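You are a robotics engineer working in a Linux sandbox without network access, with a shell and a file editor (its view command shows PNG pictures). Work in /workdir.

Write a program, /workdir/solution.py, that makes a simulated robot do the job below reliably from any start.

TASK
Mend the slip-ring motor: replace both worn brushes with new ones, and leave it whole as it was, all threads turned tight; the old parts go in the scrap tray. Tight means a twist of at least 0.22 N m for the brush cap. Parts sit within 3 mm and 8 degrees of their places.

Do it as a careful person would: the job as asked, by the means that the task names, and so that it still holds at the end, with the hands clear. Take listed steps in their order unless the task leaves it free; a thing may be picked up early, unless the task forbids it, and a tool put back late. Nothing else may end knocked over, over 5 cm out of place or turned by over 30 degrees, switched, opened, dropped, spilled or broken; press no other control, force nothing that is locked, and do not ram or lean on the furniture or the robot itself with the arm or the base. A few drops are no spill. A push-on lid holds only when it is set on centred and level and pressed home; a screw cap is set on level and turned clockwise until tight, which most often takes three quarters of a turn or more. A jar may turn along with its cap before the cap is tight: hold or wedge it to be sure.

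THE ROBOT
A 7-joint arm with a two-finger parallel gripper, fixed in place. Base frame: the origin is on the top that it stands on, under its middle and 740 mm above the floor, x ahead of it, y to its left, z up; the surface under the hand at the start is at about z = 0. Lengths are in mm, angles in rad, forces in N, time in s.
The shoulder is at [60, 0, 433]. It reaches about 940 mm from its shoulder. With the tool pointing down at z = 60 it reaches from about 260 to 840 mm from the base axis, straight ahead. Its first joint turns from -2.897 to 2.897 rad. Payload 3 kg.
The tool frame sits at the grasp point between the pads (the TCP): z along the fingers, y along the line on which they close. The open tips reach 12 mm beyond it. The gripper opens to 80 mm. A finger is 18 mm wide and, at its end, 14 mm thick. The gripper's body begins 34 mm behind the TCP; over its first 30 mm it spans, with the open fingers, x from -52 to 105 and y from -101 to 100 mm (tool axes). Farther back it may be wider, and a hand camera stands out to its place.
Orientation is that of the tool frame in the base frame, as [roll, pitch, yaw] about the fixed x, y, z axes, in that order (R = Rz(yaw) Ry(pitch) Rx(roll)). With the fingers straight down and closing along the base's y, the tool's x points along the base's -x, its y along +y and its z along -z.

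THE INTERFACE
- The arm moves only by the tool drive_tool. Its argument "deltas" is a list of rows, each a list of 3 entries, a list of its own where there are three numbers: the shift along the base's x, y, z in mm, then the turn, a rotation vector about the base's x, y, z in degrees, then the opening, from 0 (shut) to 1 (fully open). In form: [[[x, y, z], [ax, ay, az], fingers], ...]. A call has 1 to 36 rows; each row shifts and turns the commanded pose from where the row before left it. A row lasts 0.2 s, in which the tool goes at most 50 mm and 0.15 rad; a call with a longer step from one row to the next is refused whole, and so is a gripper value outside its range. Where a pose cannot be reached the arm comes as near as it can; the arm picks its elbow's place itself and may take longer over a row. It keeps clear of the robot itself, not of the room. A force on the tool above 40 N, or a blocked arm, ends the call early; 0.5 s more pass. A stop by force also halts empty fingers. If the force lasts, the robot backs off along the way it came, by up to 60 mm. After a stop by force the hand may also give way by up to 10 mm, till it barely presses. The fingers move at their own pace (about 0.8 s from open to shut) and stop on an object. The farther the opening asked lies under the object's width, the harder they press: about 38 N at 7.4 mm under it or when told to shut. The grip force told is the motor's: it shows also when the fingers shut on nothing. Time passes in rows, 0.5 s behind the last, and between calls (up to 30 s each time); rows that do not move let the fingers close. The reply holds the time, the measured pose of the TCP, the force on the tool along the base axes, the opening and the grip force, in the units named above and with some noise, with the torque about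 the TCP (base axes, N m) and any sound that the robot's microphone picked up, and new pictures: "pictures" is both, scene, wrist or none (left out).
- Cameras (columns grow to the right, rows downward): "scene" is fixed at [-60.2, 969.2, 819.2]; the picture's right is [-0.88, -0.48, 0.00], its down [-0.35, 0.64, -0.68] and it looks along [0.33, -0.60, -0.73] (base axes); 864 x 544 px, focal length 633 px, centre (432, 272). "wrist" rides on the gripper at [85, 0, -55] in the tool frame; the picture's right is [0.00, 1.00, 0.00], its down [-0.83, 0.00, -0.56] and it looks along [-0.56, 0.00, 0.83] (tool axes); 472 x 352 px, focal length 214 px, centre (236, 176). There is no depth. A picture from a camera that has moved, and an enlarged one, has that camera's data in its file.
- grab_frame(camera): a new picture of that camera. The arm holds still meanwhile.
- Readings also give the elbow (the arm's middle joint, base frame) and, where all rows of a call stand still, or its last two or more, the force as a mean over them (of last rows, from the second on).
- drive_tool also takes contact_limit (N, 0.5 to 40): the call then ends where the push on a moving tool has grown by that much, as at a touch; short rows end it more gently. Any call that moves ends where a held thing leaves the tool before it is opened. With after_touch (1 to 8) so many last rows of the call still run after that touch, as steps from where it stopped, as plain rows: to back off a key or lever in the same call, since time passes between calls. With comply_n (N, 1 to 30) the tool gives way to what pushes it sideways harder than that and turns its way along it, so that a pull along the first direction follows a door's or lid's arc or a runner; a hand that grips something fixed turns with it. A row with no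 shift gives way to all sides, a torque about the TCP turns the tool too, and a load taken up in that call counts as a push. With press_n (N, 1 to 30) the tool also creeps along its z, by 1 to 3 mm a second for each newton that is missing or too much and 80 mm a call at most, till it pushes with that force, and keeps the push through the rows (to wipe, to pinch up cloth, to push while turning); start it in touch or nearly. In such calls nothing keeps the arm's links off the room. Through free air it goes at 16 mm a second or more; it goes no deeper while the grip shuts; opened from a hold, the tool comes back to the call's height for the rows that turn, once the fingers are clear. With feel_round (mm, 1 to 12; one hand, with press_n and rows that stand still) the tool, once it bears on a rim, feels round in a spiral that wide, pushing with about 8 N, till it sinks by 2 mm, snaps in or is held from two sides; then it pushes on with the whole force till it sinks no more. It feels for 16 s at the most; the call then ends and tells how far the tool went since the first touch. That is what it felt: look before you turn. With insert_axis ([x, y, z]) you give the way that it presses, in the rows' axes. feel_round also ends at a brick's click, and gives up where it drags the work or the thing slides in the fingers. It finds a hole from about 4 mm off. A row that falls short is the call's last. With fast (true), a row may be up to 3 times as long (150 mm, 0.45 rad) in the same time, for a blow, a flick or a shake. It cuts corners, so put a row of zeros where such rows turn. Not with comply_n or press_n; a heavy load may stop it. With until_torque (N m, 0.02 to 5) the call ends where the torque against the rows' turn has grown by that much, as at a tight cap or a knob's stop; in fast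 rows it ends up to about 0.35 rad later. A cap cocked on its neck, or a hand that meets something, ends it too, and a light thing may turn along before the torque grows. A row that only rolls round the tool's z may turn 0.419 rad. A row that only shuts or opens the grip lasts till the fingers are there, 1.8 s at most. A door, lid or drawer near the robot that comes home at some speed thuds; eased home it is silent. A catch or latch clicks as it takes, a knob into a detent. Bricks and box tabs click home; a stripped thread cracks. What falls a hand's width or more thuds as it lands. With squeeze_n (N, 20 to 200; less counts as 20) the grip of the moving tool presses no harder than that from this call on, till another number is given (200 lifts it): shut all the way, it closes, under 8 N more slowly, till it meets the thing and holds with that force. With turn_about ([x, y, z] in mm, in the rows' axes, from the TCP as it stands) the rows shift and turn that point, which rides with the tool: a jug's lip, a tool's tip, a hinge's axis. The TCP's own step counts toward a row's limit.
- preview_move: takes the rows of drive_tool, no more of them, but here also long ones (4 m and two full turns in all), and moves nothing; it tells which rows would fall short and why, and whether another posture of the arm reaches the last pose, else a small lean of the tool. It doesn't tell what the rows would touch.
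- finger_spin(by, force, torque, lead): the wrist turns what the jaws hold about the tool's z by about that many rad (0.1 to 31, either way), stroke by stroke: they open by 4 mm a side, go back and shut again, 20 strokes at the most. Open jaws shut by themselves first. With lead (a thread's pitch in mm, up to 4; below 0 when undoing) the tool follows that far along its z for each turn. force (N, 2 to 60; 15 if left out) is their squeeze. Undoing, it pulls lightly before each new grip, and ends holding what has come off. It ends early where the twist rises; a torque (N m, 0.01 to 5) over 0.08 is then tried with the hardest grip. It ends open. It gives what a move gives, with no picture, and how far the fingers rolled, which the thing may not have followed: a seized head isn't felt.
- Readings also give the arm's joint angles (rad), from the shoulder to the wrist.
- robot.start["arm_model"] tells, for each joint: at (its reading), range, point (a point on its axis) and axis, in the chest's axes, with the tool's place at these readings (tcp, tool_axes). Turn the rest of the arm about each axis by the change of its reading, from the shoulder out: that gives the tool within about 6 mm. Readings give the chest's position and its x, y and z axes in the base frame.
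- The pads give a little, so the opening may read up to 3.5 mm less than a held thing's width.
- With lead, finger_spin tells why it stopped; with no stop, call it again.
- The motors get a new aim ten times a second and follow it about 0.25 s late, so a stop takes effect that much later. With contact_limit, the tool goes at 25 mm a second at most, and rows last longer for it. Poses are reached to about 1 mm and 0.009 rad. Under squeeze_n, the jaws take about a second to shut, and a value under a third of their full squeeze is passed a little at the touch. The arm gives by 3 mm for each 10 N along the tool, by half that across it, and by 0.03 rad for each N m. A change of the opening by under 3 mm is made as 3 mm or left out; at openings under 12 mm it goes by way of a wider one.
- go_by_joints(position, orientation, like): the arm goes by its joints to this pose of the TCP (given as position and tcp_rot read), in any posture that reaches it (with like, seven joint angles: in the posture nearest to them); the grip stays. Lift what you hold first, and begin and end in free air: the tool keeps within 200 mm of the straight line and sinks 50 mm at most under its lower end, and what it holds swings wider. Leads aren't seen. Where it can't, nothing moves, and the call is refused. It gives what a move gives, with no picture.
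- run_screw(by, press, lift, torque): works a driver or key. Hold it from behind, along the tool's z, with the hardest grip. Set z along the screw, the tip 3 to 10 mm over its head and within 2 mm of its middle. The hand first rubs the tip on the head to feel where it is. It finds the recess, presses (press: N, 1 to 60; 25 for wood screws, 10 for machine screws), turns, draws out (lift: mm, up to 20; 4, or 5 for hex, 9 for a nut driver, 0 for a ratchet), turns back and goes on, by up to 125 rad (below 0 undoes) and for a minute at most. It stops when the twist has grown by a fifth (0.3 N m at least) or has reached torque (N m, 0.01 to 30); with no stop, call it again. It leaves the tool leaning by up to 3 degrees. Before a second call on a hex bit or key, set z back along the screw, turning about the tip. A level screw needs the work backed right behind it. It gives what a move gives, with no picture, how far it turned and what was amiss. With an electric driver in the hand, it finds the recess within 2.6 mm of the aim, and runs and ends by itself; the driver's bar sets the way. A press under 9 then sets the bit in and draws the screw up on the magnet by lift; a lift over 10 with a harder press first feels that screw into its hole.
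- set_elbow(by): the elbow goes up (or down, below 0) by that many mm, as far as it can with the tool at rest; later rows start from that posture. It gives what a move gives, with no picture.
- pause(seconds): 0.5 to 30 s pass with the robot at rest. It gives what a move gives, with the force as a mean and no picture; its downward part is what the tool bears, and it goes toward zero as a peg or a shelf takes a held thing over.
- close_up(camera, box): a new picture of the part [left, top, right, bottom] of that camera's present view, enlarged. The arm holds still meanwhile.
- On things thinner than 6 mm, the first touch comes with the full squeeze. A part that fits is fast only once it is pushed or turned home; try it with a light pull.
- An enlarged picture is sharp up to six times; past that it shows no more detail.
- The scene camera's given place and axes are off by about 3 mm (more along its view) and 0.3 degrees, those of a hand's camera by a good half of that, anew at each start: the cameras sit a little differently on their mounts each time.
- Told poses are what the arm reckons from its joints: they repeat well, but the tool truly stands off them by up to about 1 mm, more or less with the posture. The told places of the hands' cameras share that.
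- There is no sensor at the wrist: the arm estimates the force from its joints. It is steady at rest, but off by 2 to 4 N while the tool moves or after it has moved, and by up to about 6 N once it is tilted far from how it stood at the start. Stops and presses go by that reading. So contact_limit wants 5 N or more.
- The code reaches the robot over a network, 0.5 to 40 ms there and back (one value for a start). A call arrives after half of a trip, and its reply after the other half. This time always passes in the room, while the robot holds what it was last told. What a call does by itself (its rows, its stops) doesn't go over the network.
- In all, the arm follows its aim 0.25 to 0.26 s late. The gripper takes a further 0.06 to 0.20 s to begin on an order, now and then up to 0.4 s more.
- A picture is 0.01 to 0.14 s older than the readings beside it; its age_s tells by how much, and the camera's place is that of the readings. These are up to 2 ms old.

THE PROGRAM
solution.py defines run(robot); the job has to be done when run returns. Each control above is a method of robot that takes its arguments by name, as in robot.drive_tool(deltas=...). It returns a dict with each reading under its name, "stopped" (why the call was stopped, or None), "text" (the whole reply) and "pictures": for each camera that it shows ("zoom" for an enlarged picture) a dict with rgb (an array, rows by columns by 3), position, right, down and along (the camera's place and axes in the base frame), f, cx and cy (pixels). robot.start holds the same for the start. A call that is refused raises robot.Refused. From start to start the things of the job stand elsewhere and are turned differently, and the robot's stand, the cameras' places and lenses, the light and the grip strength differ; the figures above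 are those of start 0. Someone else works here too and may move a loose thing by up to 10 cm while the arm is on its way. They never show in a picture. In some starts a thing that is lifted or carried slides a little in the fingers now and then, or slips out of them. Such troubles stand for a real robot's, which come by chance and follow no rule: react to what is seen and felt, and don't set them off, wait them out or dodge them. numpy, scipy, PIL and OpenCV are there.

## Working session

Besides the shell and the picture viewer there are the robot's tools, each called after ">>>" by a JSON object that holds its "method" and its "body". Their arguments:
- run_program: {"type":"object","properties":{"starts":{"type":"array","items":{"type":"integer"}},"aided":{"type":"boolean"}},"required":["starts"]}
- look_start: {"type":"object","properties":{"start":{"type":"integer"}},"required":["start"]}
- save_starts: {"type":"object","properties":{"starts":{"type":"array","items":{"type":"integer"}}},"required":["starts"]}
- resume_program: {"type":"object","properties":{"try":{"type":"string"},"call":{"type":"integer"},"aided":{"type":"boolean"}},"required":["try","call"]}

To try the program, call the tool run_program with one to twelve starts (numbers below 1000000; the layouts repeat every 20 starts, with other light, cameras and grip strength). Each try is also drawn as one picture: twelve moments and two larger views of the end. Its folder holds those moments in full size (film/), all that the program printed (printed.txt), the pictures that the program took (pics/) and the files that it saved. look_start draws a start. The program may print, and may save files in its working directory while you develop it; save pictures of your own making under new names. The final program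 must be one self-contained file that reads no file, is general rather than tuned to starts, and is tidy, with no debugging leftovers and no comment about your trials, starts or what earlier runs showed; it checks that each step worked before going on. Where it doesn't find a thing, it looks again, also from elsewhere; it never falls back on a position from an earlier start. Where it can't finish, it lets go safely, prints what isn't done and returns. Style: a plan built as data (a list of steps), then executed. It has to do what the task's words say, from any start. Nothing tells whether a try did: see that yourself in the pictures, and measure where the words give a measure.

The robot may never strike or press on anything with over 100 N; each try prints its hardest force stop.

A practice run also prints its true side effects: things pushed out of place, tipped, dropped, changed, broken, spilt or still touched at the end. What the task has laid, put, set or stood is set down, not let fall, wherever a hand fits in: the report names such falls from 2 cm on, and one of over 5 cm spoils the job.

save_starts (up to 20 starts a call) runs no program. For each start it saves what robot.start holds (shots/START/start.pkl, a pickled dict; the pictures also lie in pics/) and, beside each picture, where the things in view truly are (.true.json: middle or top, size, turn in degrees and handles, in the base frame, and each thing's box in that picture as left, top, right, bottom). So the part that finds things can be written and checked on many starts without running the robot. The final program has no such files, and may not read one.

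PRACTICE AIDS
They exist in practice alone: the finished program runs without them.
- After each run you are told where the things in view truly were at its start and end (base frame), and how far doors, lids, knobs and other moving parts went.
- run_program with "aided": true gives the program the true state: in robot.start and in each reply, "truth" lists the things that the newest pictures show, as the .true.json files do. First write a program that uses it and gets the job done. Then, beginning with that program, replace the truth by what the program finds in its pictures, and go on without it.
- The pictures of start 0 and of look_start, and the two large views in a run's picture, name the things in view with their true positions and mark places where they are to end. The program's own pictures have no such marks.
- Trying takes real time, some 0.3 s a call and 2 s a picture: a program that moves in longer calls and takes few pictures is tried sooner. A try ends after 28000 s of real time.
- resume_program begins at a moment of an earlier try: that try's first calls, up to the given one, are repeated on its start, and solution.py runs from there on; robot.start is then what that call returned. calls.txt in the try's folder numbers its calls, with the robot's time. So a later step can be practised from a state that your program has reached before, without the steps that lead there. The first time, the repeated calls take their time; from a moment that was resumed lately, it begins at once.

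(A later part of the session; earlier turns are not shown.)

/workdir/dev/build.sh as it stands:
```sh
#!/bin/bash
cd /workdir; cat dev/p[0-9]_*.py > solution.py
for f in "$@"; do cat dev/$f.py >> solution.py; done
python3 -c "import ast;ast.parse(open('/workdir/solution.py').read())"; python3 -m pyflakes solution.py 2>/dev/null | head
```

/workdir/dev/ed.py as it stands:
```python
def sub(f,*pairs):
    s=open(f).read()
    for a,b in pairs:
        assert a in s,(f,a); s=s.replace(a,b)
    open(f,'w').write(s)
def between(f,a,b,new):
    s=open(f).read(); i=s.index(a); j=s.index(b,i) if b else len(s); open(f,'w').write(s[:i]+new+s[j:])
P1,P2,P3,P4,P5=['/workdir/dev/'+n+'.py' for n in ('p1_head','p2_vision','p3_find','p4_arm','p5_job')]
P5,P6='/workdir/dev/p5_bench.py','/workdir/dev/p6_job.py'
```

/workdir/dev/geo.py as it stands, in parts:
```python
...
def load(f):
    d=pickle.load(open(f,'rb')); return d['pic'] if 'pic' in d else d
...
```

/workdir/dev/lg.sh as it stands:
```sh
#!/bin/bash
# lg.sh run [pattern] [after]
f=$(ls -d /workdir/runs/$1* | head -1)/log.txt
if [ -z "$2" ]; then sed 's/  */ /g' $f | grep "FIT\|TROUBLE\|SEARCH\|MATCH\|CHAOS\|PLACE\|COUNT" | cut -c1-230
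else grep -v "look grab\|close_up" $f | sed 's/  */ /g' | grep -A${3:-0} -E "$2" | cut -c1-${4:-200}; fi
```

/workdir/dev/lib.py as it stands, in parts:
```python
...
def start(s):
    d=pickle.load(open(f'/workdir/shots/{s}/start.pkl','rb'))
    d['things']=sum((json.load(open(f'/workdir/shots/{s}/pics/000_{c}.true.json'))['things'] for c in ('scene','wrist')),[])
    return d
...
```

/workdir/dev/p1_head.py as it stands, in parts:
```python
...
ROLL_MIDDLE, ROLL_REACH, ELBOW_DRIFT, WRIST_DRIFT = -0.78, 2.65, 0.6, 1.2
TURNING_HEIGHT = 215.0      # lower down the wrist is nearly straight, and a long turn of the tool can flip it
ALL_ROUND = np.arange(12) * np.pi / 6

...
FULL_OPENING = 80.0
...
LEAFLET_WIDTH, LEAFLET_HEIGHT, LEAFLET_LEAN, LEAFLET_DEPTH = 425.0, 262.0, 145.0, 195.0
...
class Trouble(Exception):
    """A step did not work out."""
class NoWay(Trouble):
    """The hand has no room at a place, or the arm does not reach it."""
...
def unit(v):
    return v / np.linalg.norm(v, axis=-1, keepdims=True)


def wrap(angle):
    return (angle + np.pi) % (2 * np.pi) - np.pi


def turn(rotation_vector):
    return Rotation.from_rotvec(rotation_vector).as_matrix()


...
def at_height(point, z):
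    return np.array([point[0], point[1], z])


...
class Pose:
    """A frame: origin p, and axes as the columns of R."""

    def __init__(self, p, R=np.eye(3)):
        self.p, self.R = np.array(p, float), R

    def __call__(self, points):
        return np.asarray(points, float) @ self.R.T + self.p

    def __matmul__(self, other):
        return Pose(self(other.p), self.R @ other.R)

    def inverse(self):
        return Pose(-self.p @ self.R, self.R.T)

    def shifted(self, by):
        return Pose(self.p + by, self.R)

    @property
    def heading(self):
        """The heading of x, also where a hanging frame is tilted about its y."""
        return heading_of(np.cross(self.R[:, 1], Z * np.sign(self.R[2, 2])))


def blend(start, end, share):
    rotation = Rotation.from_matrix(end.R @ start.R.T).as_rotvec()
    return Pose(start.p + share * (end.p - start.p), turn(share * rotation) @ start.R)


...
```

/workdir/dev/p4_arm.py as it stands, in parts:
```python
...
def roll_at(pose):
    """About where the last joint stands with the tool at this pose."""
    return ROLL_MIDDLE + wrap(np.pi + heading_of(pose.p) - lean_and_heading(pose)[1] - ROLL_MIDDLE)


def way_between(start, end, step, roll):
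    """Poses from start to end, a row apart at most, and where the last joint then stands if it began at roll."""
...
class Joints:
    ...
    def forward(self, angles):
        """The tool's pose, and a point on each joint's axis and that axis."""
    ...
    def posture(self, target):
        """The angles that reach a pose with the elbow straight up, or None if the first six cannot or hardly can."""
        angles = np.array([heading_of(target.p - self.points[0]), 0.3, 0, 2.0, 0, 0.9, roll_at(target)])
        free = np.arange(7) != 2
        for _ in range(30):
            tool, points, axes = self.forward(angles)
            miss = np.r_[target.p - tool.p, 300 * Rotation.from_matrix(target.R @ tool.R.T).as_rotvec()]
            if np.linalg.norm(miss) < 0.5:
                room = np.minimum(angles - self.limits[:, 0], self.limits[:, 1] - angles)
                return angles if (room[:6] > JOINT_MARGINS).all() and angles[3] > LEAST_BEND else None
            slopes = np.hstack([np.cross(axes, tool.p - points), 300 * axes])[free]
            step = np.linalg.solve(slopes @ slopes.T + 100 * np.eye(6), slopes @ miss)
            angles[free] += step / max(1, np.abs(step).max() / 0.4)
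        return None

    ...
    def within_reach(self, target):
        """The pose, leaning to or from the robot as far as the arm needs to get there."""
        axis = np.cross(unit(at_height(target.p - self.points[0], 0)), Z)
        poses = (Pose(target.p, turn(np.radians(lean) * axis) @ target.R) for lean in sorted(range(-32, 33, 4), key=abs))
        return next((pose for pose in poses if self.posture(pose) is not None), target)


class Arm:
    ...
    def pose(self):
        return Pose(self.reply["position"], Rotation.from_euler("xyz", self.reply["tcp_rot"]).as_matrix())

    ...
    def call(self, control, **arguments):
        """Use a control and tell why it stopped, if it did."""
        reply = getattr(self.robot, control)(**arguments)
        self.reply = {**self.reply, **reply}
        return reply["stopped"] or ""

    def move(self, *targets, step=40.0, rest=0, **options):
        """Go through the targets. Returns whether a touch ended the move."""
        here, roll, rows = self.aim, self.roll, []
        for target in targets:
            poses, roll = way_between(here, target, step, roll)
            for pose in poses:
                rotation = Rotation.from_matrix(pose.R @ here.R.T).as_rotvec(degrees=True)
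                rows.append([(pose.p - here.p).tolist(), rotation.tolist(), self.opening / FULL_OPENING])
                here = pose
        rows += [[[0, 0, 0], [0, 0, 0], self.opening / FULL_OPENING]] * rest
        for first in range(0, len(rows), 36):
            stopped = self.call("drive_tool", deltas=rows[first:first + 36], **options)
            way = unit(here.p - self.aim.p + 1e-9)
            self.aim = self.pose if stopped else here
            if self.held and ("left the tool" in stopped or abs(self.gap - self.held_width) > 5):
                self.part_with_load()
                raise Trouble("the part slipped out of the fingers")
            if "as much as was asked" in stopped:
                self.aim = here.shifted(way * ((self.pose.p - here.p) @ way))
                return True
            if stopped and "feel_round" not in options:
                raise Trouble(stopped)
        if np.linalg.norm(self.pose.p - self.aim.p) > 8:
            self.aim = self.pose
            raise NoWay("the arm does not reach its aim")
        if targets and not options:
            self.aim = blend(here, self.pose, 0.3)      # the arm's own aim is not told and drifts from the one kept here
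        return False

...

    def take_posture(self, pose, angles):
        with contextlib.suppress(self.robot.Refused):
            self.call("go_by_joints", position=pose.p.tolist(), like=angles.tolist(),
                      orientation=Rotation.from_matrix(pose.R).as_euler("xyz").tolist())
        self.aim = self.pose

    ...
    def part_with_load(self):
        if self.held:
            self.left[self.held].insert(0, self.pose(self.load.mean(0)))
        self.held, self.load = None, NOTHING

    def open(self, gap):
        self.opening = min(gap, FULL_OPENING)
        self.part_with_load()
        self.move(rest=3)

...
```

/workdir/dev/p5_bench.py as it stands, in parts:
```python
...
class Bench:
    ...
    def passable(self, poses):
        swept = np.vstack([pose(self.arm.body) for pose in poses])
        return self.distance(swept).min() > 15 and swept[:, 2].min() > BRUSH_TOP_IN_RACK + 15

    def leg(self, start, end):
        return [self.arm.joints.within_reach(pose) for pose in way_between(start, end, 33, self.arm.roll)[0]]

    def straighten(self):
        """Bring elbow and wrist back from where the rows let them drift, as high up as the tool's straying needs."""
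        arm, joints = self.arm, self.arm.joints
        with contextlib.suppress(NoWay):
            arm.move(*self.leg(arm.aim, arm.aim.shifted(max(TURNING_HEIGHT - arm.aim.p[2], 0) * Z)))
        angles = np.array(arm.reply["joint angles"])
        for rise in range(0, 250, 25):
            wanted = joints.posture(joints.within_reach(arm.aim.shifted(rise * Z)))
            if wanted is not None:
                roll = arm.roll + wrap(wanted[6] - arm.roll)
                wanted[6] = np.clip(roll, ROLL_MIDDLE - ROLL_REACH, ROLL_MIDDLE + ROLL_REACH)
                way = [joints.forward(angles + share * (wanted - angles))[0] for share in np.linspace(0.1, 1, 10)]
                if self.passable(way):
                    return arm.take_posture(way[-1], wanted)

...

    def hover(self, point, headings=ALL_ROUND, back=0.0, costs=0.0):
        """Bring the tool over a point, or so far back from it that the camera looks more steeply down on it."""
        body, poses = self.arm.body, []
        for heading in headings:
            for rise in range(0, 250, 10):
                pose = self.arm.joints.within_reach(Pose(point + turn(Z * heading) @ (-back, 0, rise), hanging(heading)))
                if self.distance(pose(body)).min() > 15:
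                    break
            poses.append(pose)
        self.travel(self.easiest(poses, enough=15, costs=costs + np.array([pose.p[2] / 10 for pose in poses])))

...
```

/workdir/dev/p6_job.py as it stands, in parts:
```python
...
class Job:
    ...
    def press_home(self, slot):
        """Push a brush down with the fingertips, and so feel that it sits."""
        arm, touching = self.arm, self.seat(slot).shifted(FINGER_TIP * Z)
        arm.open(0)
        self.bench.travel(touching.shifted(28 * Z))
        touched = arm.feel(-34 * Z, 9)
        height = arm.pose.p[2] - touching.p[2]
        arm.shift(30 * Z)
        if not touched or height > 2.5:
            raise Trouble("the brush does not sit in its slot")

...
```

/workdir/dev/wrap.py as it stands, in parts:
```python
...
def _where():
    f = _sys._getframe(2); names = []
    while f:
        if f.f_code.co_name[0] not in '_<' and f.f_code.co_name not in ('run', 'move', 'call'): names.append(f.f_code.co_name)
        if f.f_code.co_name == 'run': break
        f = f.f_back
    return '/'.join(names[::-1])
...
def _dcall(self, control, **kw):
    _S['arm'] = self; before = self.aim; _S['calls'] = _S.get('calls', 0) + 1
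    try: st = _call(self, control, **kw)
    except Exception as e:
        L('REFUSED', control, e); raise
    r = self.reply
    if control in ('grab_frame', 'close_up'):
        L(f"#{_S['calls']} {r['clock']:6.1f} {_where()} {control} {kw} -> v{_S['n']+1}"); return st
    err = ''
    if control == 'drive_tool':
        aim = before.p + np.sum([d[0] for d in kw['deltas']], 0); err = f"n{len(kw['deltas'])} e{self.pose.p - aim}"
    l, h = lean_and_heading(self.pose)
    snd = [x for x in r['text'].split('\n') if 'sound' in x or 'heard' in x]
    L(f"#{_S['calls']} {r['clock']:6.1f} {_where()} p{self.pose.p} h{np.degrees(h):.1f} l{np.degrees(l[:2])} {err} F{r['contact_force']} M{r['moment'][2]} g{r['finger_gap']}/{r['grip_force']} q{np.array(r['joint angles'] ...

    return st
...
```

View /workdir/pics/a.png

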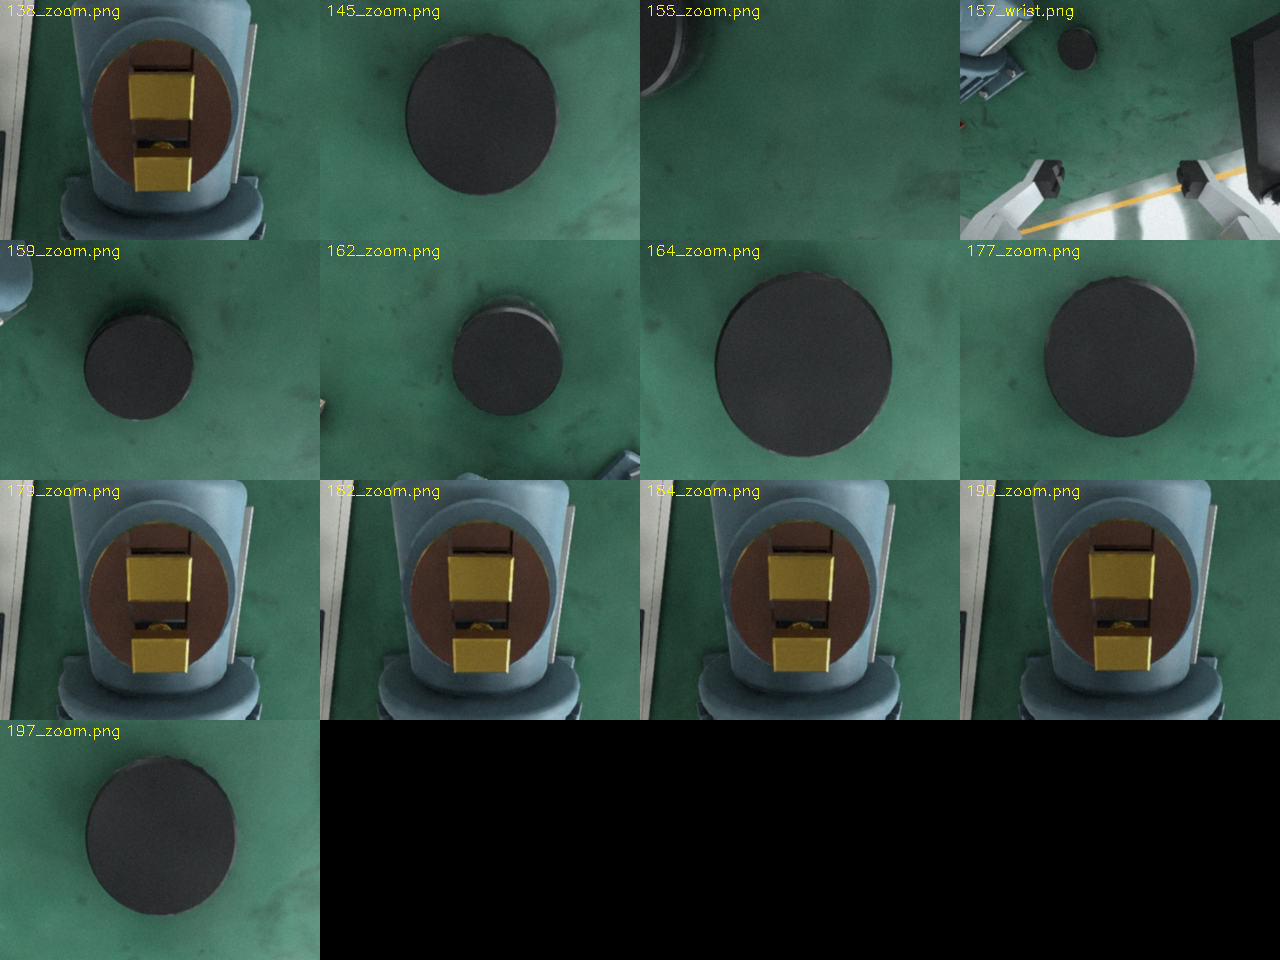

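```bash
cd /workdir; dev/build.sh wrap; dev/lg.sh 031_start60 "screw_cap_on" 0 230 | tail -14
```

```text
#270 588.0 screw_cap_on/pick/feel/shift p[150.5 351.2 22.2] h-30.1 l[0.08 0.09] n12 e[-0.01 0.13 0.17] F[-0.4, -2.2, 3.5] M0.21 g77.9/0.0 q[-0.03 -0.12 -0.19 -1.2 ] 
#271 589.5 screw_cap_on/pick/grip p[150.6 351.2 22.2] h-30.1 l[0.08 0.09] n3 e[0.09 0.13 0.17] F[-0.2, -2.2, 3.4] M0.21 g53.7/34.2 q[-0.03 -0.12 -0.19 -1.2 ] 
#272 590.7 screw_cap_on/shift p[150.6 350.6 51.9] h-30.2 l[0.08 0.09] n3 e[ 0.09 -0.47 -0.13] F[-0.5, -0.7, -1.3] M0.08 g53.7/33.4 q[-0.03 -0.13 -0.13 -1.2 ] 
#273 594.2 screw_cap_on/travel p[310.4 379.9 192.8] h-89.9 l[-0. 0.21] n15 e[-0.17 0.19 0.43] F[0.2, -2.3, 0.4] M-0.08 g53.7/34.1 q[-0.1 0.06 0.39 -0.63] 
#274 595.2 screw_cap_on p[310.5 379.5 175.6] h-90.4 l[ 0.06 -0.21] n2 e[-0.07 -0.21 0.23] F[-0.2, -0.7, 0.9] M0.01 g53.7/33.6 q[-0.09 0.07 0.34 -0.62] 
#275 598.1 screw_cap_on/feel/shift p[310. 379.8 146.4] h-90.4 l[-0. -0.09] n12 e[-0.55 0.15 5.96] F[0.9, -1.6, 2.3] M-0.11 g53.7/33.5 q[-0.1 0.12 0.27 -0.66] stopped in row 12: the force on the tool changed by as much as was asked
#276 656.2 screw_cap_on/spin p[310.2 379.7 141.3] h146.4 l[-0.25 0.3 ] F[-0.4, -1.2, 1.7] M0.01 g68.8/0.0 q[-0.3 0.41 0.29 1.27] (15.708, 7) the twist at the wrist rose to the torque asked for
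#277 657.6 screw_cap_on/open p[310.2 379.7 141.3] h146.4 l[-0.25 0.3 ] n3 e[0. 0. 0.] F[-0.4, -1.2, 1.7] M0.0 g79.8/0.1 q[-0.3 0.41 0.29 1.27] 
#278 661.3 screw_cap_on p[310.1 379.8 141.6] h-90.2 l[-0.23 -0.09] n16 e[-0.1 0.1 0.3] F[-1.0, -0.6, 0.2] M0.0 g79.8/0.1 q[ 0.11 -0.16 0.26 -0.46] 
#279 663.2 screw_cap_on/grip p[310. 379.8 141.6] h-90.2 l[-0.23 -0.09] n3 e[-0.17 0.07 0.21] F[-0.6, -0.6, 0.1] M-0.06 g53.8/27.3 q[ 0.11 -0.16 0.26 -0.46] 
#280 664.8 screw_cap_on p[309.8 379.5 141.7] h-112.1 l[-0.12 0.01] n5 e[-0.37 -0.23 0.31] F[-3.4, -2.1, 1.3] M0.52 g53.8/27.1 q[ 0.02 -0.04 0.26 -0.17] 
#281 666.1 screw_cap_on/open p[310.3 379.6 141.1] h-113.1 l[-0.11 0.02] n3 e[ 0.24 -0.06 -0.38] F[-1.5, -0.1, 0.8] M0.04 g79.8/0.0 q[ 0.02 -0.03 0.26 -0.16] 
#282 667.4 screw_cap_on/shift p[310.4 379.7 191. ] h-113.1 l[ 0.1 -0.07] n4 e[ 0.34 0.04 -0.48] F[1.0, -0.8, -0.1] M-0.01 g79.8/0.0 q[ 0.04 -0.02 0.38 -0.16] 
#283 669.2 screw_cap_on/see_upright_cap/hover/travel p[310.6 435.2 194.9] h-90.4 l[-0.11 0.03] n6 e[ 0.07 -0.07 -0. ] F[-1.2, -2.6, -0.5] M-0.07 g79.8/0.0 q[ 0.12 -0.08 0.46 -0.46] 
```

>>> {"method": "run_program", "body": {"starts": [112,113,114,115,116,117,118,119,132,136,138,139], "aided": true}}

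```text
start 112: the program ran to its end; ended at 390 s after 146 calls; force stops 0; side effects: none; picture: runs/033_start112/film.png
truly, at the start (base frame, mm): new brush middle [320.0, 132.0, 27.0], turned -90.0 degrees; new brush middle [320.0, 88.0, 27.0], turned -90.0 degrees; brush cap middle [310.0, 280.0, 135.0], turned -90.0 degrees; scrap tray top [280.0, 610.0, 6.0], turned -90.0 degrees; leaflet middle [515.0, 372.0, 133.0], turned -100.0 degrees
truly, at the end (base frame, mm): worn brush middle [280.0, 589.0, 29.0], turned 59.0 degrees; worn brush middle [280.0, 632.0, 29.0], turned -91.0 degrees; scrap tray top [280.0, 610.0, 6.0], turned -90.0 degrees; scrap tray middle [280.0, 610.0, 20.0], turned -90.0 degrees; leaflet middle [515.0, 372.0, 133.0], turned -100.0 degrees
Done.

start 113: the program ran to its end; ended at 416 s after 152 calls; force stops 0; side effects: none; picture: runs/033_start113/film.png
truly, at the start (base frame, mm): new brush middle [699.0, -176.0, 27.0], turned -45.0 degrees; new brush middle [730.0, -207.0, 27.0], turned -45.0 degrees; brush cap middle [587.0, -78.0, 135.0], turned -45.0 degrees; scrap tray top [332.0, 134.0, 6.0], turned -45.0 degrees; scrap tray middle [332.0, 134.0, 20.0], turned -45.0 degrees
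truly, at the end (base frame, mm): brush cap middle [587.0, -78.0, 135.0], turned -66.0 degrees; worn brush middle [346.0, 120.0, 29.0], turned 165.0 degrees; worn brush middle [318.0, 150.0, 29.0], turned -15.0 degrees; scrap tray top [332.0, 134.0, 6.0], turned -45.0 degrees; scrap tray middle [332.0, 134.0, 20.0], turned -45.0 degrees
Done.

start 114: the program ran to its end; ended at 387 s after 147 calls; force stops 0; side effects: none; picture: runs/033_start114/film.png
truly, at the start (base frame, mm): new brush middle [370.0, 182.0, 27.0], turned -90.0 degrees; new brush middle [370.0, 138.0, 27.0], turned -90.0 degrees; brush cap middle [360.0, 330.0, 135.0], turned -90.0 degrees; scrap tray top [330.0, 660.0, 6.0], turned -90.0 degrees; leaflet middle [627.0, 273.0, 133.0], turned -81.0 degrees
truly, at the end (base frame, mm): brush cap middle [360.0, 330.0, 135.0], turned 80.0 degrees; worn brush middle [330.0, 639.0, 29.0], turned 61.0 degrees; worn brush middle [330.0, 682.0, 29.0], turned -90.0 degrees; scrap tray top [330.0, 660.0, 6.0], turned -90.0 degrees; scrap tray middle [330.0, 660.0, 20.0], turned -90.0 degrees
Done.

start 115: the program ran to its end; ended at 384 s after 147 calls; force stops 0; side effects: none; picture: runs/033_start115/film.png
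truly, at the start (base frame, mm): new brush middle [370.0, 132.0, 27.0], turned -90.0 degrees; new brush middle [370.0, 88.0, 27.0], turned -90.0 degrees; brush cap middle [360.0, 280.0, 135.0], turned -90.0 degrees; scrap tray top [330.0, 610.0, 6.0], turned -90.0 degrees; leaflet middle [599.0, 164.0, 133.0], turned -91.0 degrees; scrap tray middle [330.0, 610.0, 20.0], turned -90.0 degrees
truly, at the end (base frame, mm): brush cap middle [360.0, 280.0, 135.0], turned 81.0 degrees; worn brush middle [330.0, 587.0, 29.0], turned 60.0 degrees; worn brush middle [330.0, 632.0, 29.0], turned -90.0 degrees; scrap tray top [330.0, 610.0, 6.0], turned -90.0 degrees; scrap tray middle [330.0, 610.0, 20.0], turned -90.0 degrees
Done.

start 116: the program ran to its end; ended at 676 s after 280 calls; force stops 1, the hardest at 40 N; side effects: none; picture: runs/033_start116/film.png
truly, at the start (base frame, mm): new brush middle [182.0, -270.0, 27.0], turned 180.0 degrees; new brush middle [138.0, -270.0, 27.0], turned 180.0 degrees; brush cap middle [330.0, -260.0, 135.0], turned 180.0 degrees; scrap tray top [660.0, -230.0, 6.0], turned 180.0 degrees; leaflet middle [228.0, -453.0, 133.0], turned 176.0 degrees
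truly, at the end (base frame, mm): new brush middle [340.0, -260.0, 125.0], turned 180.0 degrees; new brush middle [327.0, -58.0, 5.0], turned -52.0 degrees; brush cap middle [420.0, -51.0, 17.0], turned -150.0 degrees; worn brush middle [638.0, -232.0, 29.0], turned -29.0 degrees; worn brush middle [681.0, -231.0, 29.0], turned -179.0 degrees; scrap tray top [660.0, -230.0, 6.0], turned 180.0 degrees
Trouble with 'fit the first new brush': the part slipped out of the fingers
Trouble with 'fit the first new brush': stopped in row 12: the force on the tool passed its limit at 40 N (the readings are from after the stop); the commanded pose is now the measured one
Trouble with 'fit the second new brush': the part slipped out of the fingers
Trouble with 'fit the second new brush': the arm does not reach its aim
Trouble with 'fit the second new brush': the arm does not reach its aim
Trouble with 'fit the second new brush': the arm does not reach its aim
Trouble with 'fit the second new brush': the arm does not reach its aim
Trouble with 'fit the second new brush': the arm does not reach its aim
Trouble with 'fit the second new brush': the arm does not reach its aim
Trouble with 'fit the second new brush': the arm does not reach its aim
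Not done: fit the second new brush; screw the cap on; see both worn brushes in the tray
271s #108 fit_brush/press_home/feel/shift: stopped in row 12: the force on the tool passed its limit at 40 N (the
388s #153 fit_brush/fetch_new_brush/right_brush/pick/travel: the arm does not reach its aim
391s #155 let_go/feel/shift: the arm does not reach its aim
430s #171 fit_brush/fetch_new_brush/right_brush/pick/travel: the arm does not reach its aim
480s #193 fit_brush/fetch_new_brush/right_brush/pick/travel: the arm does not reach its aim
530s #215 fit_brush/fetch_new_brush/right_brush/pick/travel: the arm does not reach its aim
579s #237 fit_brush/fetch_new_brush/right_brush/pick/travel: the arm does not reach its aim
628s #259 fit_brush/fetch_new_brush/right_brush/pick/travel: the arm does not reach its aim
631s #261 let_go/feel/shift: the arm does not reach its aim
670s #277 fit_brush/fetch_new_brush/right_brush/pick/travel: the arm does not reach its aim

start 117: the program ran to its end; ended at 394 s after 144 calls; force stops 0; side effects: none; picture: runs/033_start117/film.png
truly, at the start (base frame, mm): new brush middle [370.0, 132.0, 27.0], turned -90.0 degrees; new brush middle [370.0, 88.0, 27.0], turned -90.0 degrees; brush cap middle [360.0, 280.0, 135.0], turned -90.0 degrees; scrap tray top [330.0, 610.0, 6.0], turned -90.0 degrees; scrap tray middle [330.0, 610.0, 20.0], turned -90.0 degrees
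truly, at the end (base frame, mm): worn brush middle [330.0, 589.0, 29.0], turned 60.0 degrees; worn brush middle [330.0, 633.0, 29.0], turned -90.0 degrees; scrap tray top [330.0, 610.0, 6.0], turned -90.0 degrees; scrap tray middle [330.0, 610.0, 20.0], turned -90.0 degrees
Done.

start 118: the program ran to its end; ended at 418 s after 157 calls; force stops 1, the hardest at 40 N; side effects: none; picture: runs/033_start118/film.png
truly, at the start (base frame, mm): new brush middle [82.0, -320.0, 27.0], turned -180.0 degrees; new brush middle [38.0, -320.0, 27.0], turned -180.0 degrees; brush cap middle [230.0, -310.0, 135.0], turned -180.0 degrees; scrap tray top [560.0, -280.0, 6.0], turned -180.0 degrees; leaflet middle [292.0, -543.0, 133.0], turned -179.0 degrees
truly, at the end (base frame, mm): worn brush middle [538.0, -281.0, 29.0], turned -29.0 degrees; worn brush middle [581.0, -281.0, 29.0], turned 180.0 degrees; scrap tray top [560.0, -280.0, 6.0], turned 180.0 degrees; scrap tray middle [560.0, -280.0, 20.0], turned 180.0 degrees; leaflet middle [292.0, -543.0, 133.0], turned -179.0 degrees
Trouble with 'fit the first new brush': stopped in row 12: the force on the tool passed its limit at 40 N (the readings are from after the stop); the commanded pose is now the measured one
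Done.
246s #89 fit_brush/press_home/feel/shift: stopped in row 12: the force on the tool passed its limit at 40 N (the

start 119: the program ran to its end; ended at 436 s after 181 calls; force stops 0; side effects: none; picture: runs/033_start119/film.png
truly, at the start (base frame, mm): new brush middle [182.0, -270.0, 27.0], turned -180.0 degrees; new brush middle [138.0, -270.0, 27.0], turned -180.0 degrees; brush cap middle [330.0, -260.0, 135.0], turned -180.0 degrees; scrap tray top [660.0, -230.0, 6.0], turned -180.0 degrees
truly, at the end (base frame, mm): brush cap middle [330.0, -260.0, 135.0], turned -9.0 degrees; worn brush middle [636.0, -227.0, 14.0], turned -119.0 degrees; worn brush middle [682.0, -230.0, 29.0], turned -180.0 degrees; scrap tray top [660.0, -230.0, 6.0], turned -180.0 degrees; scrap tray middle [660.0, -230.0, 20.0], turned -180.0 degrees; leaflet middle [443.0, -498.0, 133.0], turned -162.0 degrees
Trouble with 'scrap the second worn brush': the part slipped out of the fingers
Done.

start 132: the program ran to its end; ended at 409 s after 153 calls; force stops 0; side effects: none; picture: runs/033_start132/film.png
truly, at the start (base frame, mm): new brush middle [320.0, 132.0, 27.0], turned -90.0 degrees; new brush middle [320.0, 88.0, 27.0], turned -90.0 degrees; brush cap middle [310.0, 280.0, 135.0], turned -90.0 degrees; scrap tray top [280.0, 610.0, 6.0], turned -90.0 degrees; leaflet middle [515.0, 372.0, 133.0], turned -100.0 degrees
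truly, at the end (base frame, mm): worn brush middle [280.0, 589.0, 29.0], turned 60.0 degrees; worn brush middle [281.0, 632.0, 29.0], turned -90.0 degrees; scrap tray top [280.0, 610.0, 6.0], turned -90.0 degrees; scrap tray middle [280.0, 610.0, 20.0], turned -90.0 degrees; leaflet middle [515.0, 372.0, 133.0], turned -100.0 degrees
Done.

start 136: the program ran to its end; ended at 385 s after 146 calls; force stops 0; side effects: none; picture: runs/033_start136/film.png
truly, at the start (base frame, mm): new brush middle [182.0, -270.0, 27.0], turned 180.0 degrees; new brush middle [138.0, -270.0, 27.0], turned 180.0 degrees; brush cap middle [330.0, -260.0, 135.0], turned 180.0 degrees; scrap tray top [660.0, -230.0, 6.0], turned 180.0 degrees
truly, at the end (base frame, mm): brush cap middle [330.0, -260.0, 135.0], turned -12.0 degrees; worn brush middle [640.0, -230.0, 29.0], turned -30.0 degrees; worn brush middle [683.0, -230.0, 29.0], turned -180.0 degrees; scrap tray top [660.0, -230.0, 6.0], turned 180.0 degrees; scrap tray middle [660.0, -230.0, 20.0], turned 180.0 degrees
Done.

start 138: the program ran to its end; ended at 401 s after 148 calls; force stops 0; side effects: none; picture: runs/033_start138/film.png
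truly, at the start (base frame, mm): new brush middle [82.0, -320.0, 27.0], turned 180.0 degrees; new brush middle [38.0, -320.0, 27.0], turned 180.0 degrees; brush cap middle [230.0, -310.0, 135.0], turned 180.0 degrees; scrap tray top [560.0, -280.0, 6.0], turned 180.0 degrees
truly, at the end (base frame, mm): worn brush middle [539.0, -282.0, 29.0], turned -29.0 degrees; worn brush middle [581.0, -281.0, 29.0], turned -178.0 degrees; scrap tray top [560.0, -280.0, 6.0], turned 180.0 degrees; scrap tray middle [560.0, -280.0, 20.0], turned 180.0 degrees; leaflet middle [292.0, -543.0, 133.0], turned -179.0 degrees
Done.

start 139: the program ran to its end; ended at 522 s after 217 calls; force stops 0; side effects: none; picture: runs/033_start139/film.png
truly, at the start (base frame, mm): new brush middle [182.0, -270.0, 27.0], turned 180.0 degrees; new brush middle [138.0, -270.0, 27.0], turned 180.0 degrees; brush cap middle [330.0, -260.0, 135.0], turned 180.0 degrees; scrap tray top [660.0, -230.0, 6.0], turned 180.0 degrees; leaflet middle [443.0, -498.0, 133.0], turned -162.0 degrees
truly, at the end (base frame, mm): brush cap middle [330.0, -260.0, 135.0], turned -12.0 degrees; worn brush middle [641.0, -223.0, 14.0], turned 0.0 degrees; worn brush middle [680.0, -232.0, 29.0], turned -180.0 degrees; scrap tray top [660.0, -230.0, 6.0], turned 180.0 degrees; scrap tray middle [660.0, -230.0, 20.0], turned 180.0 degrees; leaflet middle [443.0, -498.0, 133.0], turned -162.0 degrees
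Trouble with 'scrap the second worn brush': the part slipped out of the fingers
Trouble with 'fit the first new brush': the part slipped out of the fingers
Done.
214s #80 let_go/feel/shift: the arm does not reach its aim
```

```bash
cd /workdir; dev/lg.sh 033_start118 "press_home" 0 260 | head -8;  dev/lg.sh 033_start116 "^#(10[6-9]|14[89]|15[0-6]|170|171) " 0 260; dev/lg.sh 033_start139 "^#(7[7-9]|8[01]) " 0 260; dev/lg.sh 033_start116 | tail -30 | head -8
```

```text
#87 241.7 fit_brush/press_home/open p[ 289.5 -309.9 184.8] h-179.8 l[0.02 0.23] n3 e[-0.28 0.14 -0.17] F[-1.4, -1.1, 0.9] M-0.07 g0.0/26.1 q[ 0.45 -0.19 0.28 -0.8 ] 
#88 243.2 fit_brush/press_home/travel p[ 239.6 -310.5 187.8] h180.0 l[ 0.02 -0.11] n5 e[-0.03 -0.33 -0.7 ] F[1.1, -2.6, 0.6] M-0.05 g0.0/25.5 q[ 0.43 -0.06 0.25 -1. ] 
#89 246.0 fit_brush/press_home/feel/shift p[ 239.9 -310.7 160.1] h180.0 l[ 0.02 -0.11] n12 e[ 0.28 -0.43 5.81] F[0.1, -2.0, 0.5] M0.16 g0.0/25.5 q[ 0.31 -0.29 0.17 -0.84] stopped in row 12: the force on the tool passed its limit at 40 N (the readings are from 
TROUBLE fit_brush/press_home/feel/shift ('stopped in row 12: the force on the tool passed its limit at 40 N (the readings are from after the stop); the commanded pose is now the measured one',)
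--
#95 255.0 fit_brush/press_home/open p[ 290. -309.7 185.4] h180.0 l[-0.09 -0.11] n3 e[0.23 0.3 0.28] F[0.6, -0.9, -0.4] M-0.06 g0.0/27.8 q[ 0.43 -0.17 0.28 -0.81] 
#96 256.5 fit_brush/press_home/travel p[ 239.5 -310.2 188.1] h180.0 l[-0.09 -0.11] n5 e[-0.38 0.15 -0.5 ] F[2.1, -1.8, -1.5] M0.07 g0.0/27.9 q[ 0.41 -0.06 0.25 -1.01] 
#97 259.4 fit_brush/press_home/feel/shift p[ 239.5 -310.3 160.2] h180.0 l[ 0.02 -0.11] n12 e[-0.26 0. 5.75] F[-0.6, -0.8, 0.3] M-0.08 g0.0/27.9 q[ 0.29 -0.27 0.17 -0.85] stopped in row 12: the force on the tool changed by as much as was asked; the commanded po
#106 266.3 fit_brush/press_home/open p[ 389.9 -259.9 185.3] h179.9 l[0.09 0.11] n3 e[ 0.17 -0.04 0.33] F[-1.3, 0.3, -0.6] M-0.01 g0.0/27.9 q[ 0.07 -0.04 0.32 -0.64] 
#107 267.8 fit_brush/press_home/travel p[ 339.7 -260.9 189. ] h179.9 l[0.09 0.11] n5 e[ 0.14 -0.52 0.48] F[-1.2, -0.5, -0.4] M-0.03 g0.0/28.9 q[ 0.05 -0.01 0.29 -0.74] 
#108 270.6 fit_brush/press_home/feel/shift p[ 339.2 -260.6 160. ] h180.0 l[0.21 0.11] n12 e[-0.4 -0.07 5.34] F[-1.1, -0.5, -1.0] M0.03 g0.0/0.0 q[ 0.04 -0.03 0.2 -0.73] stopped in row 12: the force on the tool passed its limit at 40 N (the readings are from a
--
#109 272.1 let_go/open p[ 339.2 -260.6 159.9] h179.9 l[0.21 0.11] n3 e[ 0. 0. -0.1] F[-1.0, -0.7, -0.7] M0.02 g14.0/0.1 q[ 0.04 -0.03 0.2 -0.73] 
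--
#149 374.7 fit_brush/fetch_new_brush/right_brush/park_cap/find_cap/see_upright_cap/hover/travel p[ 420. -106.7 78.6] h89.7 l[-0. -0.21] n8 e[-0.29 -0.33 0.6 ] F[-2.2, 0.8, -0.3] M0.02 g17.9/0.0 q[ 0.05 -0.97 0.03 2.05] 
--
#151 376.3 fit_brush/fetch_new_brush/right_brush/pick/open p[ 419.9 -106.8 78.5] h89.8 l[-0.12 -0.21] n3 e[-0.3 -0.33 0.32] F[-2.2, 1.0, -0.5] M0.03 g30.9/0.1 q[ 0.05 -0.97 0.03 2.05] 
#152 386.0 fit_brush/fetch_new_brush/right_brush/pick/travel p[336.4 -47.4 215. ] h-105.6 l[-16.82 9.3 ] n36 e[1.61 0.46 0. ] F[-1.1, -0.3, -1.2] M0.07 g30.9/0.1 q[-0.48 -0.73 0.66 -0.77] 
#153 388.4 fit_brush/fetch_new_brush/right_brush/pick/travel p[321.9 -38.5 215. ] h-80.1 l[-22.01 1.28] n28 e[ 48.9 -33.04 344.53] F[-1.7, -0.1, -1.5] M0.08 g30.9/0.0 q[-0.81 -1.15 0.74 -0.84] 
--
#154 389.7 let_go/open p[321.9 -38.6 214.9] h-80.1 l[-22.01 1.28] n3 e[ 0. -0.1 -0.1] F[-1.6, -0.2, -1.6] M0.08 g45.0/0.3 q[-0.8 -1.15 0.73 -0.84] 
#155 390.6 let_go/feel/shift p[322.3 -37.6 217.9] h-80.1 l[-22.01 1.28] n7 e[ -0.04 -6.59 -15.64] F[-1.3, -0.5, -2.1] M0.1 g45.0/0.1 q[-0.83 -1.15 0.76 -0.84] 
--
#156 391.4 fit_brush/see_slots/hover/travel p[322.3 -37.6 217.8] h-80.1 l[-22.01 1.28] F[-1.3, -0.4, -1.9] M0.1 g45.0/0.0 q[-0.83 -1.15 0.76 -0.84] 
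--
#170 427.9 fit_brush/fetch_new_brush/right_brush/pick/travel p[335. -48.1 215.5] h-105.9 l[-17.37 7.63] n36 e[ 0.38 -0.21 0.5 ] F[-1.2, -0.4, 0.4] M0.04 g30.9/0.1 q[-0.55 -0.8 0.65 -0.71] 
#171 430.2 fit_brush/fetch_new_brush/right_brush/pick/travel p[320.8 -38.9 214.9] h-80.1 l[-22.21 2.01] n28 e[ 47.83 -33.41 344.43] F[-1.6, -0.2, -0.6] M0.0 g30.9/0.1 q[-0.77 -1.12 0.73 -0.86] 
#77 207.9 fit_brush/step_aside/travel p[ 159.9 -229.8 114.5] h179.5 l[5.22 5.75] n11 e[ -59.73 -104.77 -0.5 ] F[0.1, -0.7, 1.7] M0.01 g0.0/25.6 q[-0.22 -0.12 0.01 -1.01] stopped in row 4: the held thing left the tool; the commanded pose is now the measured one
--
#78 209.2 let_go/open p[ 159.9 -229.9 114.5] h179.5 l[5.33 5.75] n3 e[ 0. -0.1 0. ] F[0.2, -0.7, 1.7] M0.01 g13.9/0.1 q[-0.22 -0.12 0.01 -1.01] 
#79 211.1 let_go/feel/shift p[ 161.9 -231.9 134.2] h179.5 l[5.22 5.75] n7 e[-0. -0.28 -0.12] F[-1.2, 1.7, 1.9] M-0.18 g13.9/0.0 q[-0.14 -0.43 0.12 -0.8 ] 
#80 213.8 let_go/feel/shift p[ 162.1 -231.8 146. ] h179.5 l[5.33 5.75] n11 e[ 0.2 -0.18 -18.32] F[-1.5, 2.4, 1.4] M0.01 g13.9/0.1 q[ 0.49 -0.59 0.19 -0.7 ] 
--
#81 216.8 fit_brush/see_slots/hover/travel p[ 388. -260.9 184.7] h179.7 l[-0.09 0. ] n12 e[-0.5 0.54 -0.3 ] F[-1.1, 0.5, 1.4] M0.02 g13.9/0.0 q[ 0.87 -0.61 0.39 -0.23] 
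 MATCH brass v[38, 39, 40] s0.89 centre[327.46 -58.84 7.01] axis[ 0.59 -0.81 -0.02] | new brush [327.0, -58.0, 5.0] yaw -52.0 tilt 90 1.5s
 PLACE new brush q0.95 centre[327.42 -57.58 3.71] axis[ 0.61 -0.79 -0. ] | new brush [327.0, -58.0, 5.0] yaw -52.0 tilt 90
 FIT cap_shape v41 q0.95 p[419.68 -51.53 31.47] h0.0 moved[-0.24 -0.07 -1.53] [0. 0. 0.] | brush cap [420.0, -51.0, 17.0] yaw -150.0 tilt 0 0.0s
TROUBLE fit_brush/fetch_new_brush/right_brush/pick/travel ('the arm does not reach its aim',)
 FIT holder_shape v42 q0.71 p[ 329.62 -260.4 130.59] h0.1 moved[ 0.16 -0.23 0.59] [0. 0. 0.12] | new brush [340.0, -260.0, 125.0] yaw 180.0 tilt 0 0.1s
 MATCH brass v[43, 44, 45] s0.91 centre[328.52 -58.51 7.05] axis[ 0.61 -0.79 -0.03] | new brush [327.0, -58.0, 5.0] yaw -52.0 tilt 90 1.4s
 PLACE new brush q0.92 centre[327.46 -57.37 3.48] axis[ 0.61 -0.79 -0. ] | new brush [327.0, -58.0, 5.0] yaw -52.0 tilt 90
 FIT cap_shape v46 q0.97 p[419.87 -51.59 31.75] h0.0 moved[ 0.19 -0.06 -1.25] [0. 0. 0.] | brush cap [420.0, -51.0, 17.0] yaw -150.0 tilt 0 0.0s
```

```bash
cd /workdir; cat > dev/x4.py <<'EOF'

def run(robot):
    r=robot.start
    print(r['position'], r['joint angles'], r['elbow'])
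    print(r.get('text','')[:900])
    p=robot.preview_move(deltas=[[[0,0,-20],[0,0,0],0.4]]*5); print(p['text'][:900])
    p=robot.preview_move(deltas=[[[-5,5,0],[-2,0,3],0.4]]*5); print(p['text'][:900])
EOF
dev/build.sh x4; sed -n 150,156p runs/033_start116/calls.txt; python3 -c "
import pickle;d=pickle.load(open('shots/16/start.pkl','rb'));print(d['arm_model']['range'])"
```

```text
150 374.7 s close_up
151 376.3 s drive_tool
152 386.0 s drive_tool
153 388.4 s drive_tool
154 389.7 s drive_tool
155 390.6 s drive_tool
156 391.4 s set_elbow
[[-2.86234, 2.86234], [-1.72788, 1.72788], [-2.86234, 2.86234], [0.10472, 3.03687], [-2.86234, 2.86234], [-0.57596, 3.12414], [-3.64774, 2.07694]]
```

>>> {"method": "resume_program", "body": {"try": "033_start116", "call": 153, "aided": true}}

```text
start 116: the program ran to its end; ended at 388 s after 2 calls; force stops 1, the hardest at 40 N; side effects: none; picture: runs/034_start116/film.png
truly, at the start (base frame, mm): new brush middle [182.0, -270.0, 27.0], turned 180.0 degrees; new brush middle [138.0, -270.0, 27.0], turned 180.0 degrees; brush cap middle [330.0, -260.0, 135.0], turned 180.0 degrees; scrap tray top [660.0, -230.0, 6.0], turned 180.0 degrees; leaflet middle [228.0, -453.0, 133.0], turned 176.0 degrees
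truly, at the end (base frame, mm): new brush middle [340.0, -260.0, 125.0], turned 180.0 degrees; new brush middle [327.0, -58.0, 5.0], turned -52.0 degrees; brush cap middle [420.0, -51.0, 17.0], turned -150.0 degrees; worn brush middle [638.0, -232.0, 29.0], turned -29.0 degrees; worn brush middle [681.0, -231.0, 29.0], turned -179.0 degrees; scrap tray top [660.0, -230.0, 6.0], turned 180.0 degrees; leaflet middle [228.0, -453.0, 133.0], turned 176.0 degrees; scrap tray middle [660.0, -230.0, 20.0], turned 180.0 degrees
[321.9, -38.5, 214.9] [0.653, -0.386, -0.805, 3.033, -1.148, 0.737, -0.843] [44.0, -87.0, 747.1]
clock: 388.4
position: [321.9, -38.5, 214.9]
tcp_rot: [3.049, -0.373, -1.381]
contact_force: [-1.7, -0.1, -1.5]
moment: [-0.1, -0.22, 0.08]
finger_gap: 30.9
grip_force: 0.1
joint angles: [0.653, -0.386, -0.805, 3.033, -1.148, 0.737, -0.843]
elbow: [44.0, -87.0, 747.1]
out of reach, approached as far as the arm can: row 9 (row 9: the arm would meet the robot's body; short by 1.0 mm and 0.105 rad)
joints allow a turn about the tool's z of: [2.793, 0.0]
chest position: [-0.1, 0.2, 433.0]
chest axes: [[1.0, 0.0, 0.0], [0.0, 1.0, 0.0], [0.0, 0.0, 1.0]]
stops so far: 1, the hardest at 40 N
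every row is in reach
would fall short: row 1, 2, 3, 4, 5 (row 1: the arm would meet the robot's body; short by 7.0 mm and 0.07 rad; another posture of the arm reaches the last pose)
```

```bash
cd /workdir; cat > /tmp/e.py <<'EOF'
exec(open('/workdir/dev/ed.py').read())
between(P4,"    def move(self, *targets","    def take_posture(",'''    def drive(self, poses, **options):
        """Run the rows that lead from the first of these poses through the others. Returns whether a touch ended them."""
        rows = [[(b.p - a.p).tolist(), np.degrees(a.turn_to(b)).tolist(), self.opening / FULL_OPENING]
                for a, b in zip(poses, poses[1:])]
        stopped, end = self.call("drive_tool", deltas=rows, **options), poses[-1]
        self.aim = self.pose if stopped else end
        if self.held and ("left the tool" in stopped or abs(self.gap - self.held_width) > 5):
            self.part_with_load()
            raise Trouble("the part slipped out of the fingers")
        if "as much as was asked" in stopped:
            way = unit(end.p - poses[0].p + 1e-9)
            self.aim = end.shifted(way * ((self.pose.p - end.p) @ way))
            return True
        if stopped and "feel_round" not in options:
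            raise Trouble(stopped)
        if np.linalg.norm(self.pose.p - self.aim.p) > 8 or np.linalg.norm(self.pose.turn_to(self.aim)) > 0.08:
            self.aim = self.pose
            raise NoWay("the arm does not reach its aim")
        return False

    def move(self, *targets, step=40.0, rest=0, **options):
        """Go through the targets. Returns whether a touch ended the move."""
        poses, roll = [self.aim], self.roll
        for target in targets:
            way, roll = way_between(poses[-1], target, step, roll)
            poses += way
        poses += poses[-1:] * rest
        touched = any(self.drive(poses[first:first + MOST_ROWS + 1], **options) for first in range(0, len(poses) - 1, MOST_ROWS))
        if targets and not options:
            self.aim = blend(self.aim, self.pose, 0.3)      # the arm's own aim is not told and drifts from the one kept here
        return touched

    def shift(self, by, step=15.0, **options):
        return self.move(self.aim.shifted(by), step=step, **options)

    def feel(self, by, force=6.0, step=3.0):
        """Shift slowly so far or till a touch. Returns whether it was a touch."""
        return self.shift(by, step=step, contact_limit=force)

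''')
sub(P1,('''    @property
    def heading(self):''','''    def turn_to(self, other):
        return Rotation.from_matrix(other.R @ self.R.T).as_rotvec()

    @property
    def heading(self):'''),
('''    rotation = Rotation.from_matrix(end.R @ start.R.T).as_rotvec()
    return Pose(start.p + share * (end.p - start.p), turn(share * rotation) @ start.R)''','''    return Pose(start.p + share * (end.p - start.p), turn(share * start.turn_to(end)) @ start.R)'''),
("ALL_ROUND = np.arange(12) * np.pi / 6","ALL_ROUND, MOST_ROWS = np.arange(12) * np.pi / 6, 36"))
sub(P4,("300 * Rotation.from_matrix(target.R @ tool.R.T).as_rotvec()]","300 * tool.turn_to(target)]"))
between(P5,"    def straighten(self):","    def hover(",'''    def swing_over(self, goal):
        """Go by the joints to the usual posture over a pose, as high up as the tool's straying needs."""
        arm, joints = self.arm, self.arm.joints
        with contextlib.suppress(NoWay):
            arm.move(*self.leg(arm.aim, arm.aim.shifted(max(TURNING_HEIGHT - arm.aim.p[2], 0) * Z)))
        angles = np.array(arm.reply["joint angles"])
        for height in max(goal.p[2], TURNING_HEIGHT / 2) + np.arange(0, 350, 25):
            wanted = joints.posture(joints.within_reach(Pose(at_height(goal.p, height), goal.R)))
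            if wanted is not None:
                wanted[6] = np.clip(wanted[6], ROLL_MIDDLE - ROLL_REACH, ROLL_MIDDLE + ROLL_REACH)
                way = [joints.forward(angles + share * (wanted - angles))[0] for share in np.linspace(0.05, 1, 20)]
                if self.passable(way):
                    return arm.take_posture(way[-1], wanted)

    def go_across(self, target):
        """Go up as far as needed, across, and down to the target."""
        arm = self.arm
        start, long_turn = arm.aim, abs(roll_at(target) - arm.roll) > 1.8
        lowest = max(start.p[2], target.p[2], TURNING_HEIGHT * long_turn)
        for height in np.arange(lowest, max(lowest, LEAFLET_HEIGHT + 80) + 15, 15):
            over = [Pose(at_height(pose.p, height), pose.R) for pose in (start, target)]
            across = self.leg(*over)
            if self.passable(across):
                break
        arm.move(*self.leg(start, over[0]), *across, *self.leg(over[1], target)[:-1], target, rest=1)

    def travel(self, target):
        """Go to the target, first bringing elbow and wrist back from where the rows let them drift."""
        arm = self.arm
        if arm.twisted:
            arm.call("set_elbow", by=200)
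        if arm.twisted:
            self.swing_over(Pose(at_height(arm.aim.p, max(arm.aim.p[2], TURNING_HEIGHT)), arm.aim.R))
        try:
            self.go_across(target)
        except NoWay:
            self.swing_over(target)
            self.go_across(target)

''')
sub(P6,("touched = arm.feel(-34 * Z, 9)","touched = arm.feel(-24 * Z, 9) or arm.feel(-9 * Z, 9, step=0.8)"))
sub('/workdir/dev/wrap.py',("('run', 'move', 'call')","('run', 'move', 'call', 'drive', 'go_across')"),("[[2,4,5,6]]","[[2,3,4,5,6]]"))
EOF
python3 /tmp/e.py; dev/build.sh wrap; dev/lg.sh 033_start139 "^#(7[3-7]) " 0 260;  dev/lg.sh 033_start116 "TROUBLE" 0 100 | head -3; dev/lg.sh 033_start116 "left the tool" 0 200
```

```text
#73 199.8 fit_brush/fetch_new_brush/grip_standing_brush/pick p[ 137.6 -270.3 74.8] h179.7 l[ 0.09 -0.12] n2 e[0.83 0.42 0.01] F[-1.6, -0.8, 2.0] M0.13 g30.9/0.0 q[-0.09 -0.16 -0.28 -1.16] 
#74 202.3 fit_brush/fetch_new_brush/grip_standing_brush/pick/feel/shift p[ 137.4 -270.5 48.1] h179.7 l[ 0.09 -0. ] n10 e[0.38 0.1 0.31] F[-0.6, 0.0, 2.7] M0.25 g30.9/0.0 q[-0.09 -0.16 -0.35 -1.15] 
#75 203.6 fit_brush/fetch_new_brush/grip_standing_brush/pick/grip p[ 137.4 -270.5 48.1] h179.7 l[ 0.09 -0. ] n3 e[0.38 0.1 0.31] F[-0.6, 0.1, 2.8] M0.24 g15.3/33.5 q[-0.09 -0.16 -0.35 -1.15] 
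#76 206.3 fit_brush/fetch_new_brush/draw_up/feel/shift p[ 137.1 -270.1 79.5] h179.7 l[ 0.09 -0.12] n11 e[ 0.08 0.5 -0.29] F[-0.6, 0.3, 0.6] M-0.27 g15.3/33.0 q[-0.1 -0.18 -0.27 -1.15] 
#77 207.9 fit_brush/step_aside/travel p[ 159.9 -229.8 114.5] h179.5 l[5.22 5.75] n11 e[ -59.73 -104.77 -0.5 ] F[0.1, -0.7, 1.7] M0.01 g0.0/25.6 q[-0.22 -0.12 0.01 -1.01] stopped in row 4: the held thing left the tool; the commanded pose is now the measured one
TROUBLE fit_brush/step_aside/travel ('the part slipped out of the fingers',)
--
TROUBLE fit_brush/press_home/feel/shift ('stopped in row 12: the force on the tool passed its limit 
#74 209.8 fit_brush/step_aside/travel p[ 219.4 -125.7 115.7] h179.7 l[14.65 18.65] n11 e[-0.04 -0.38 0.7 ] F[-1.8, 1.0, -0.3] M0.08 g0.0/28.9 q[ 0.23 -0.2 0.38 -0.53] stopped in row 10: the held thing
--
#136 345.6 fit_brush/fetch_new_brush/right_brush/put/set_down/travel p[374.7 -64.4 93.1] h-168.5 l[ 2.89 25.46] n18 e[-207.31 -21.23 45.35] F[-1.9, 0.7, 0.2] M0.07 g3.9/0.0 q[ 0.78 -0.82 0.79 0.2 ] st
```

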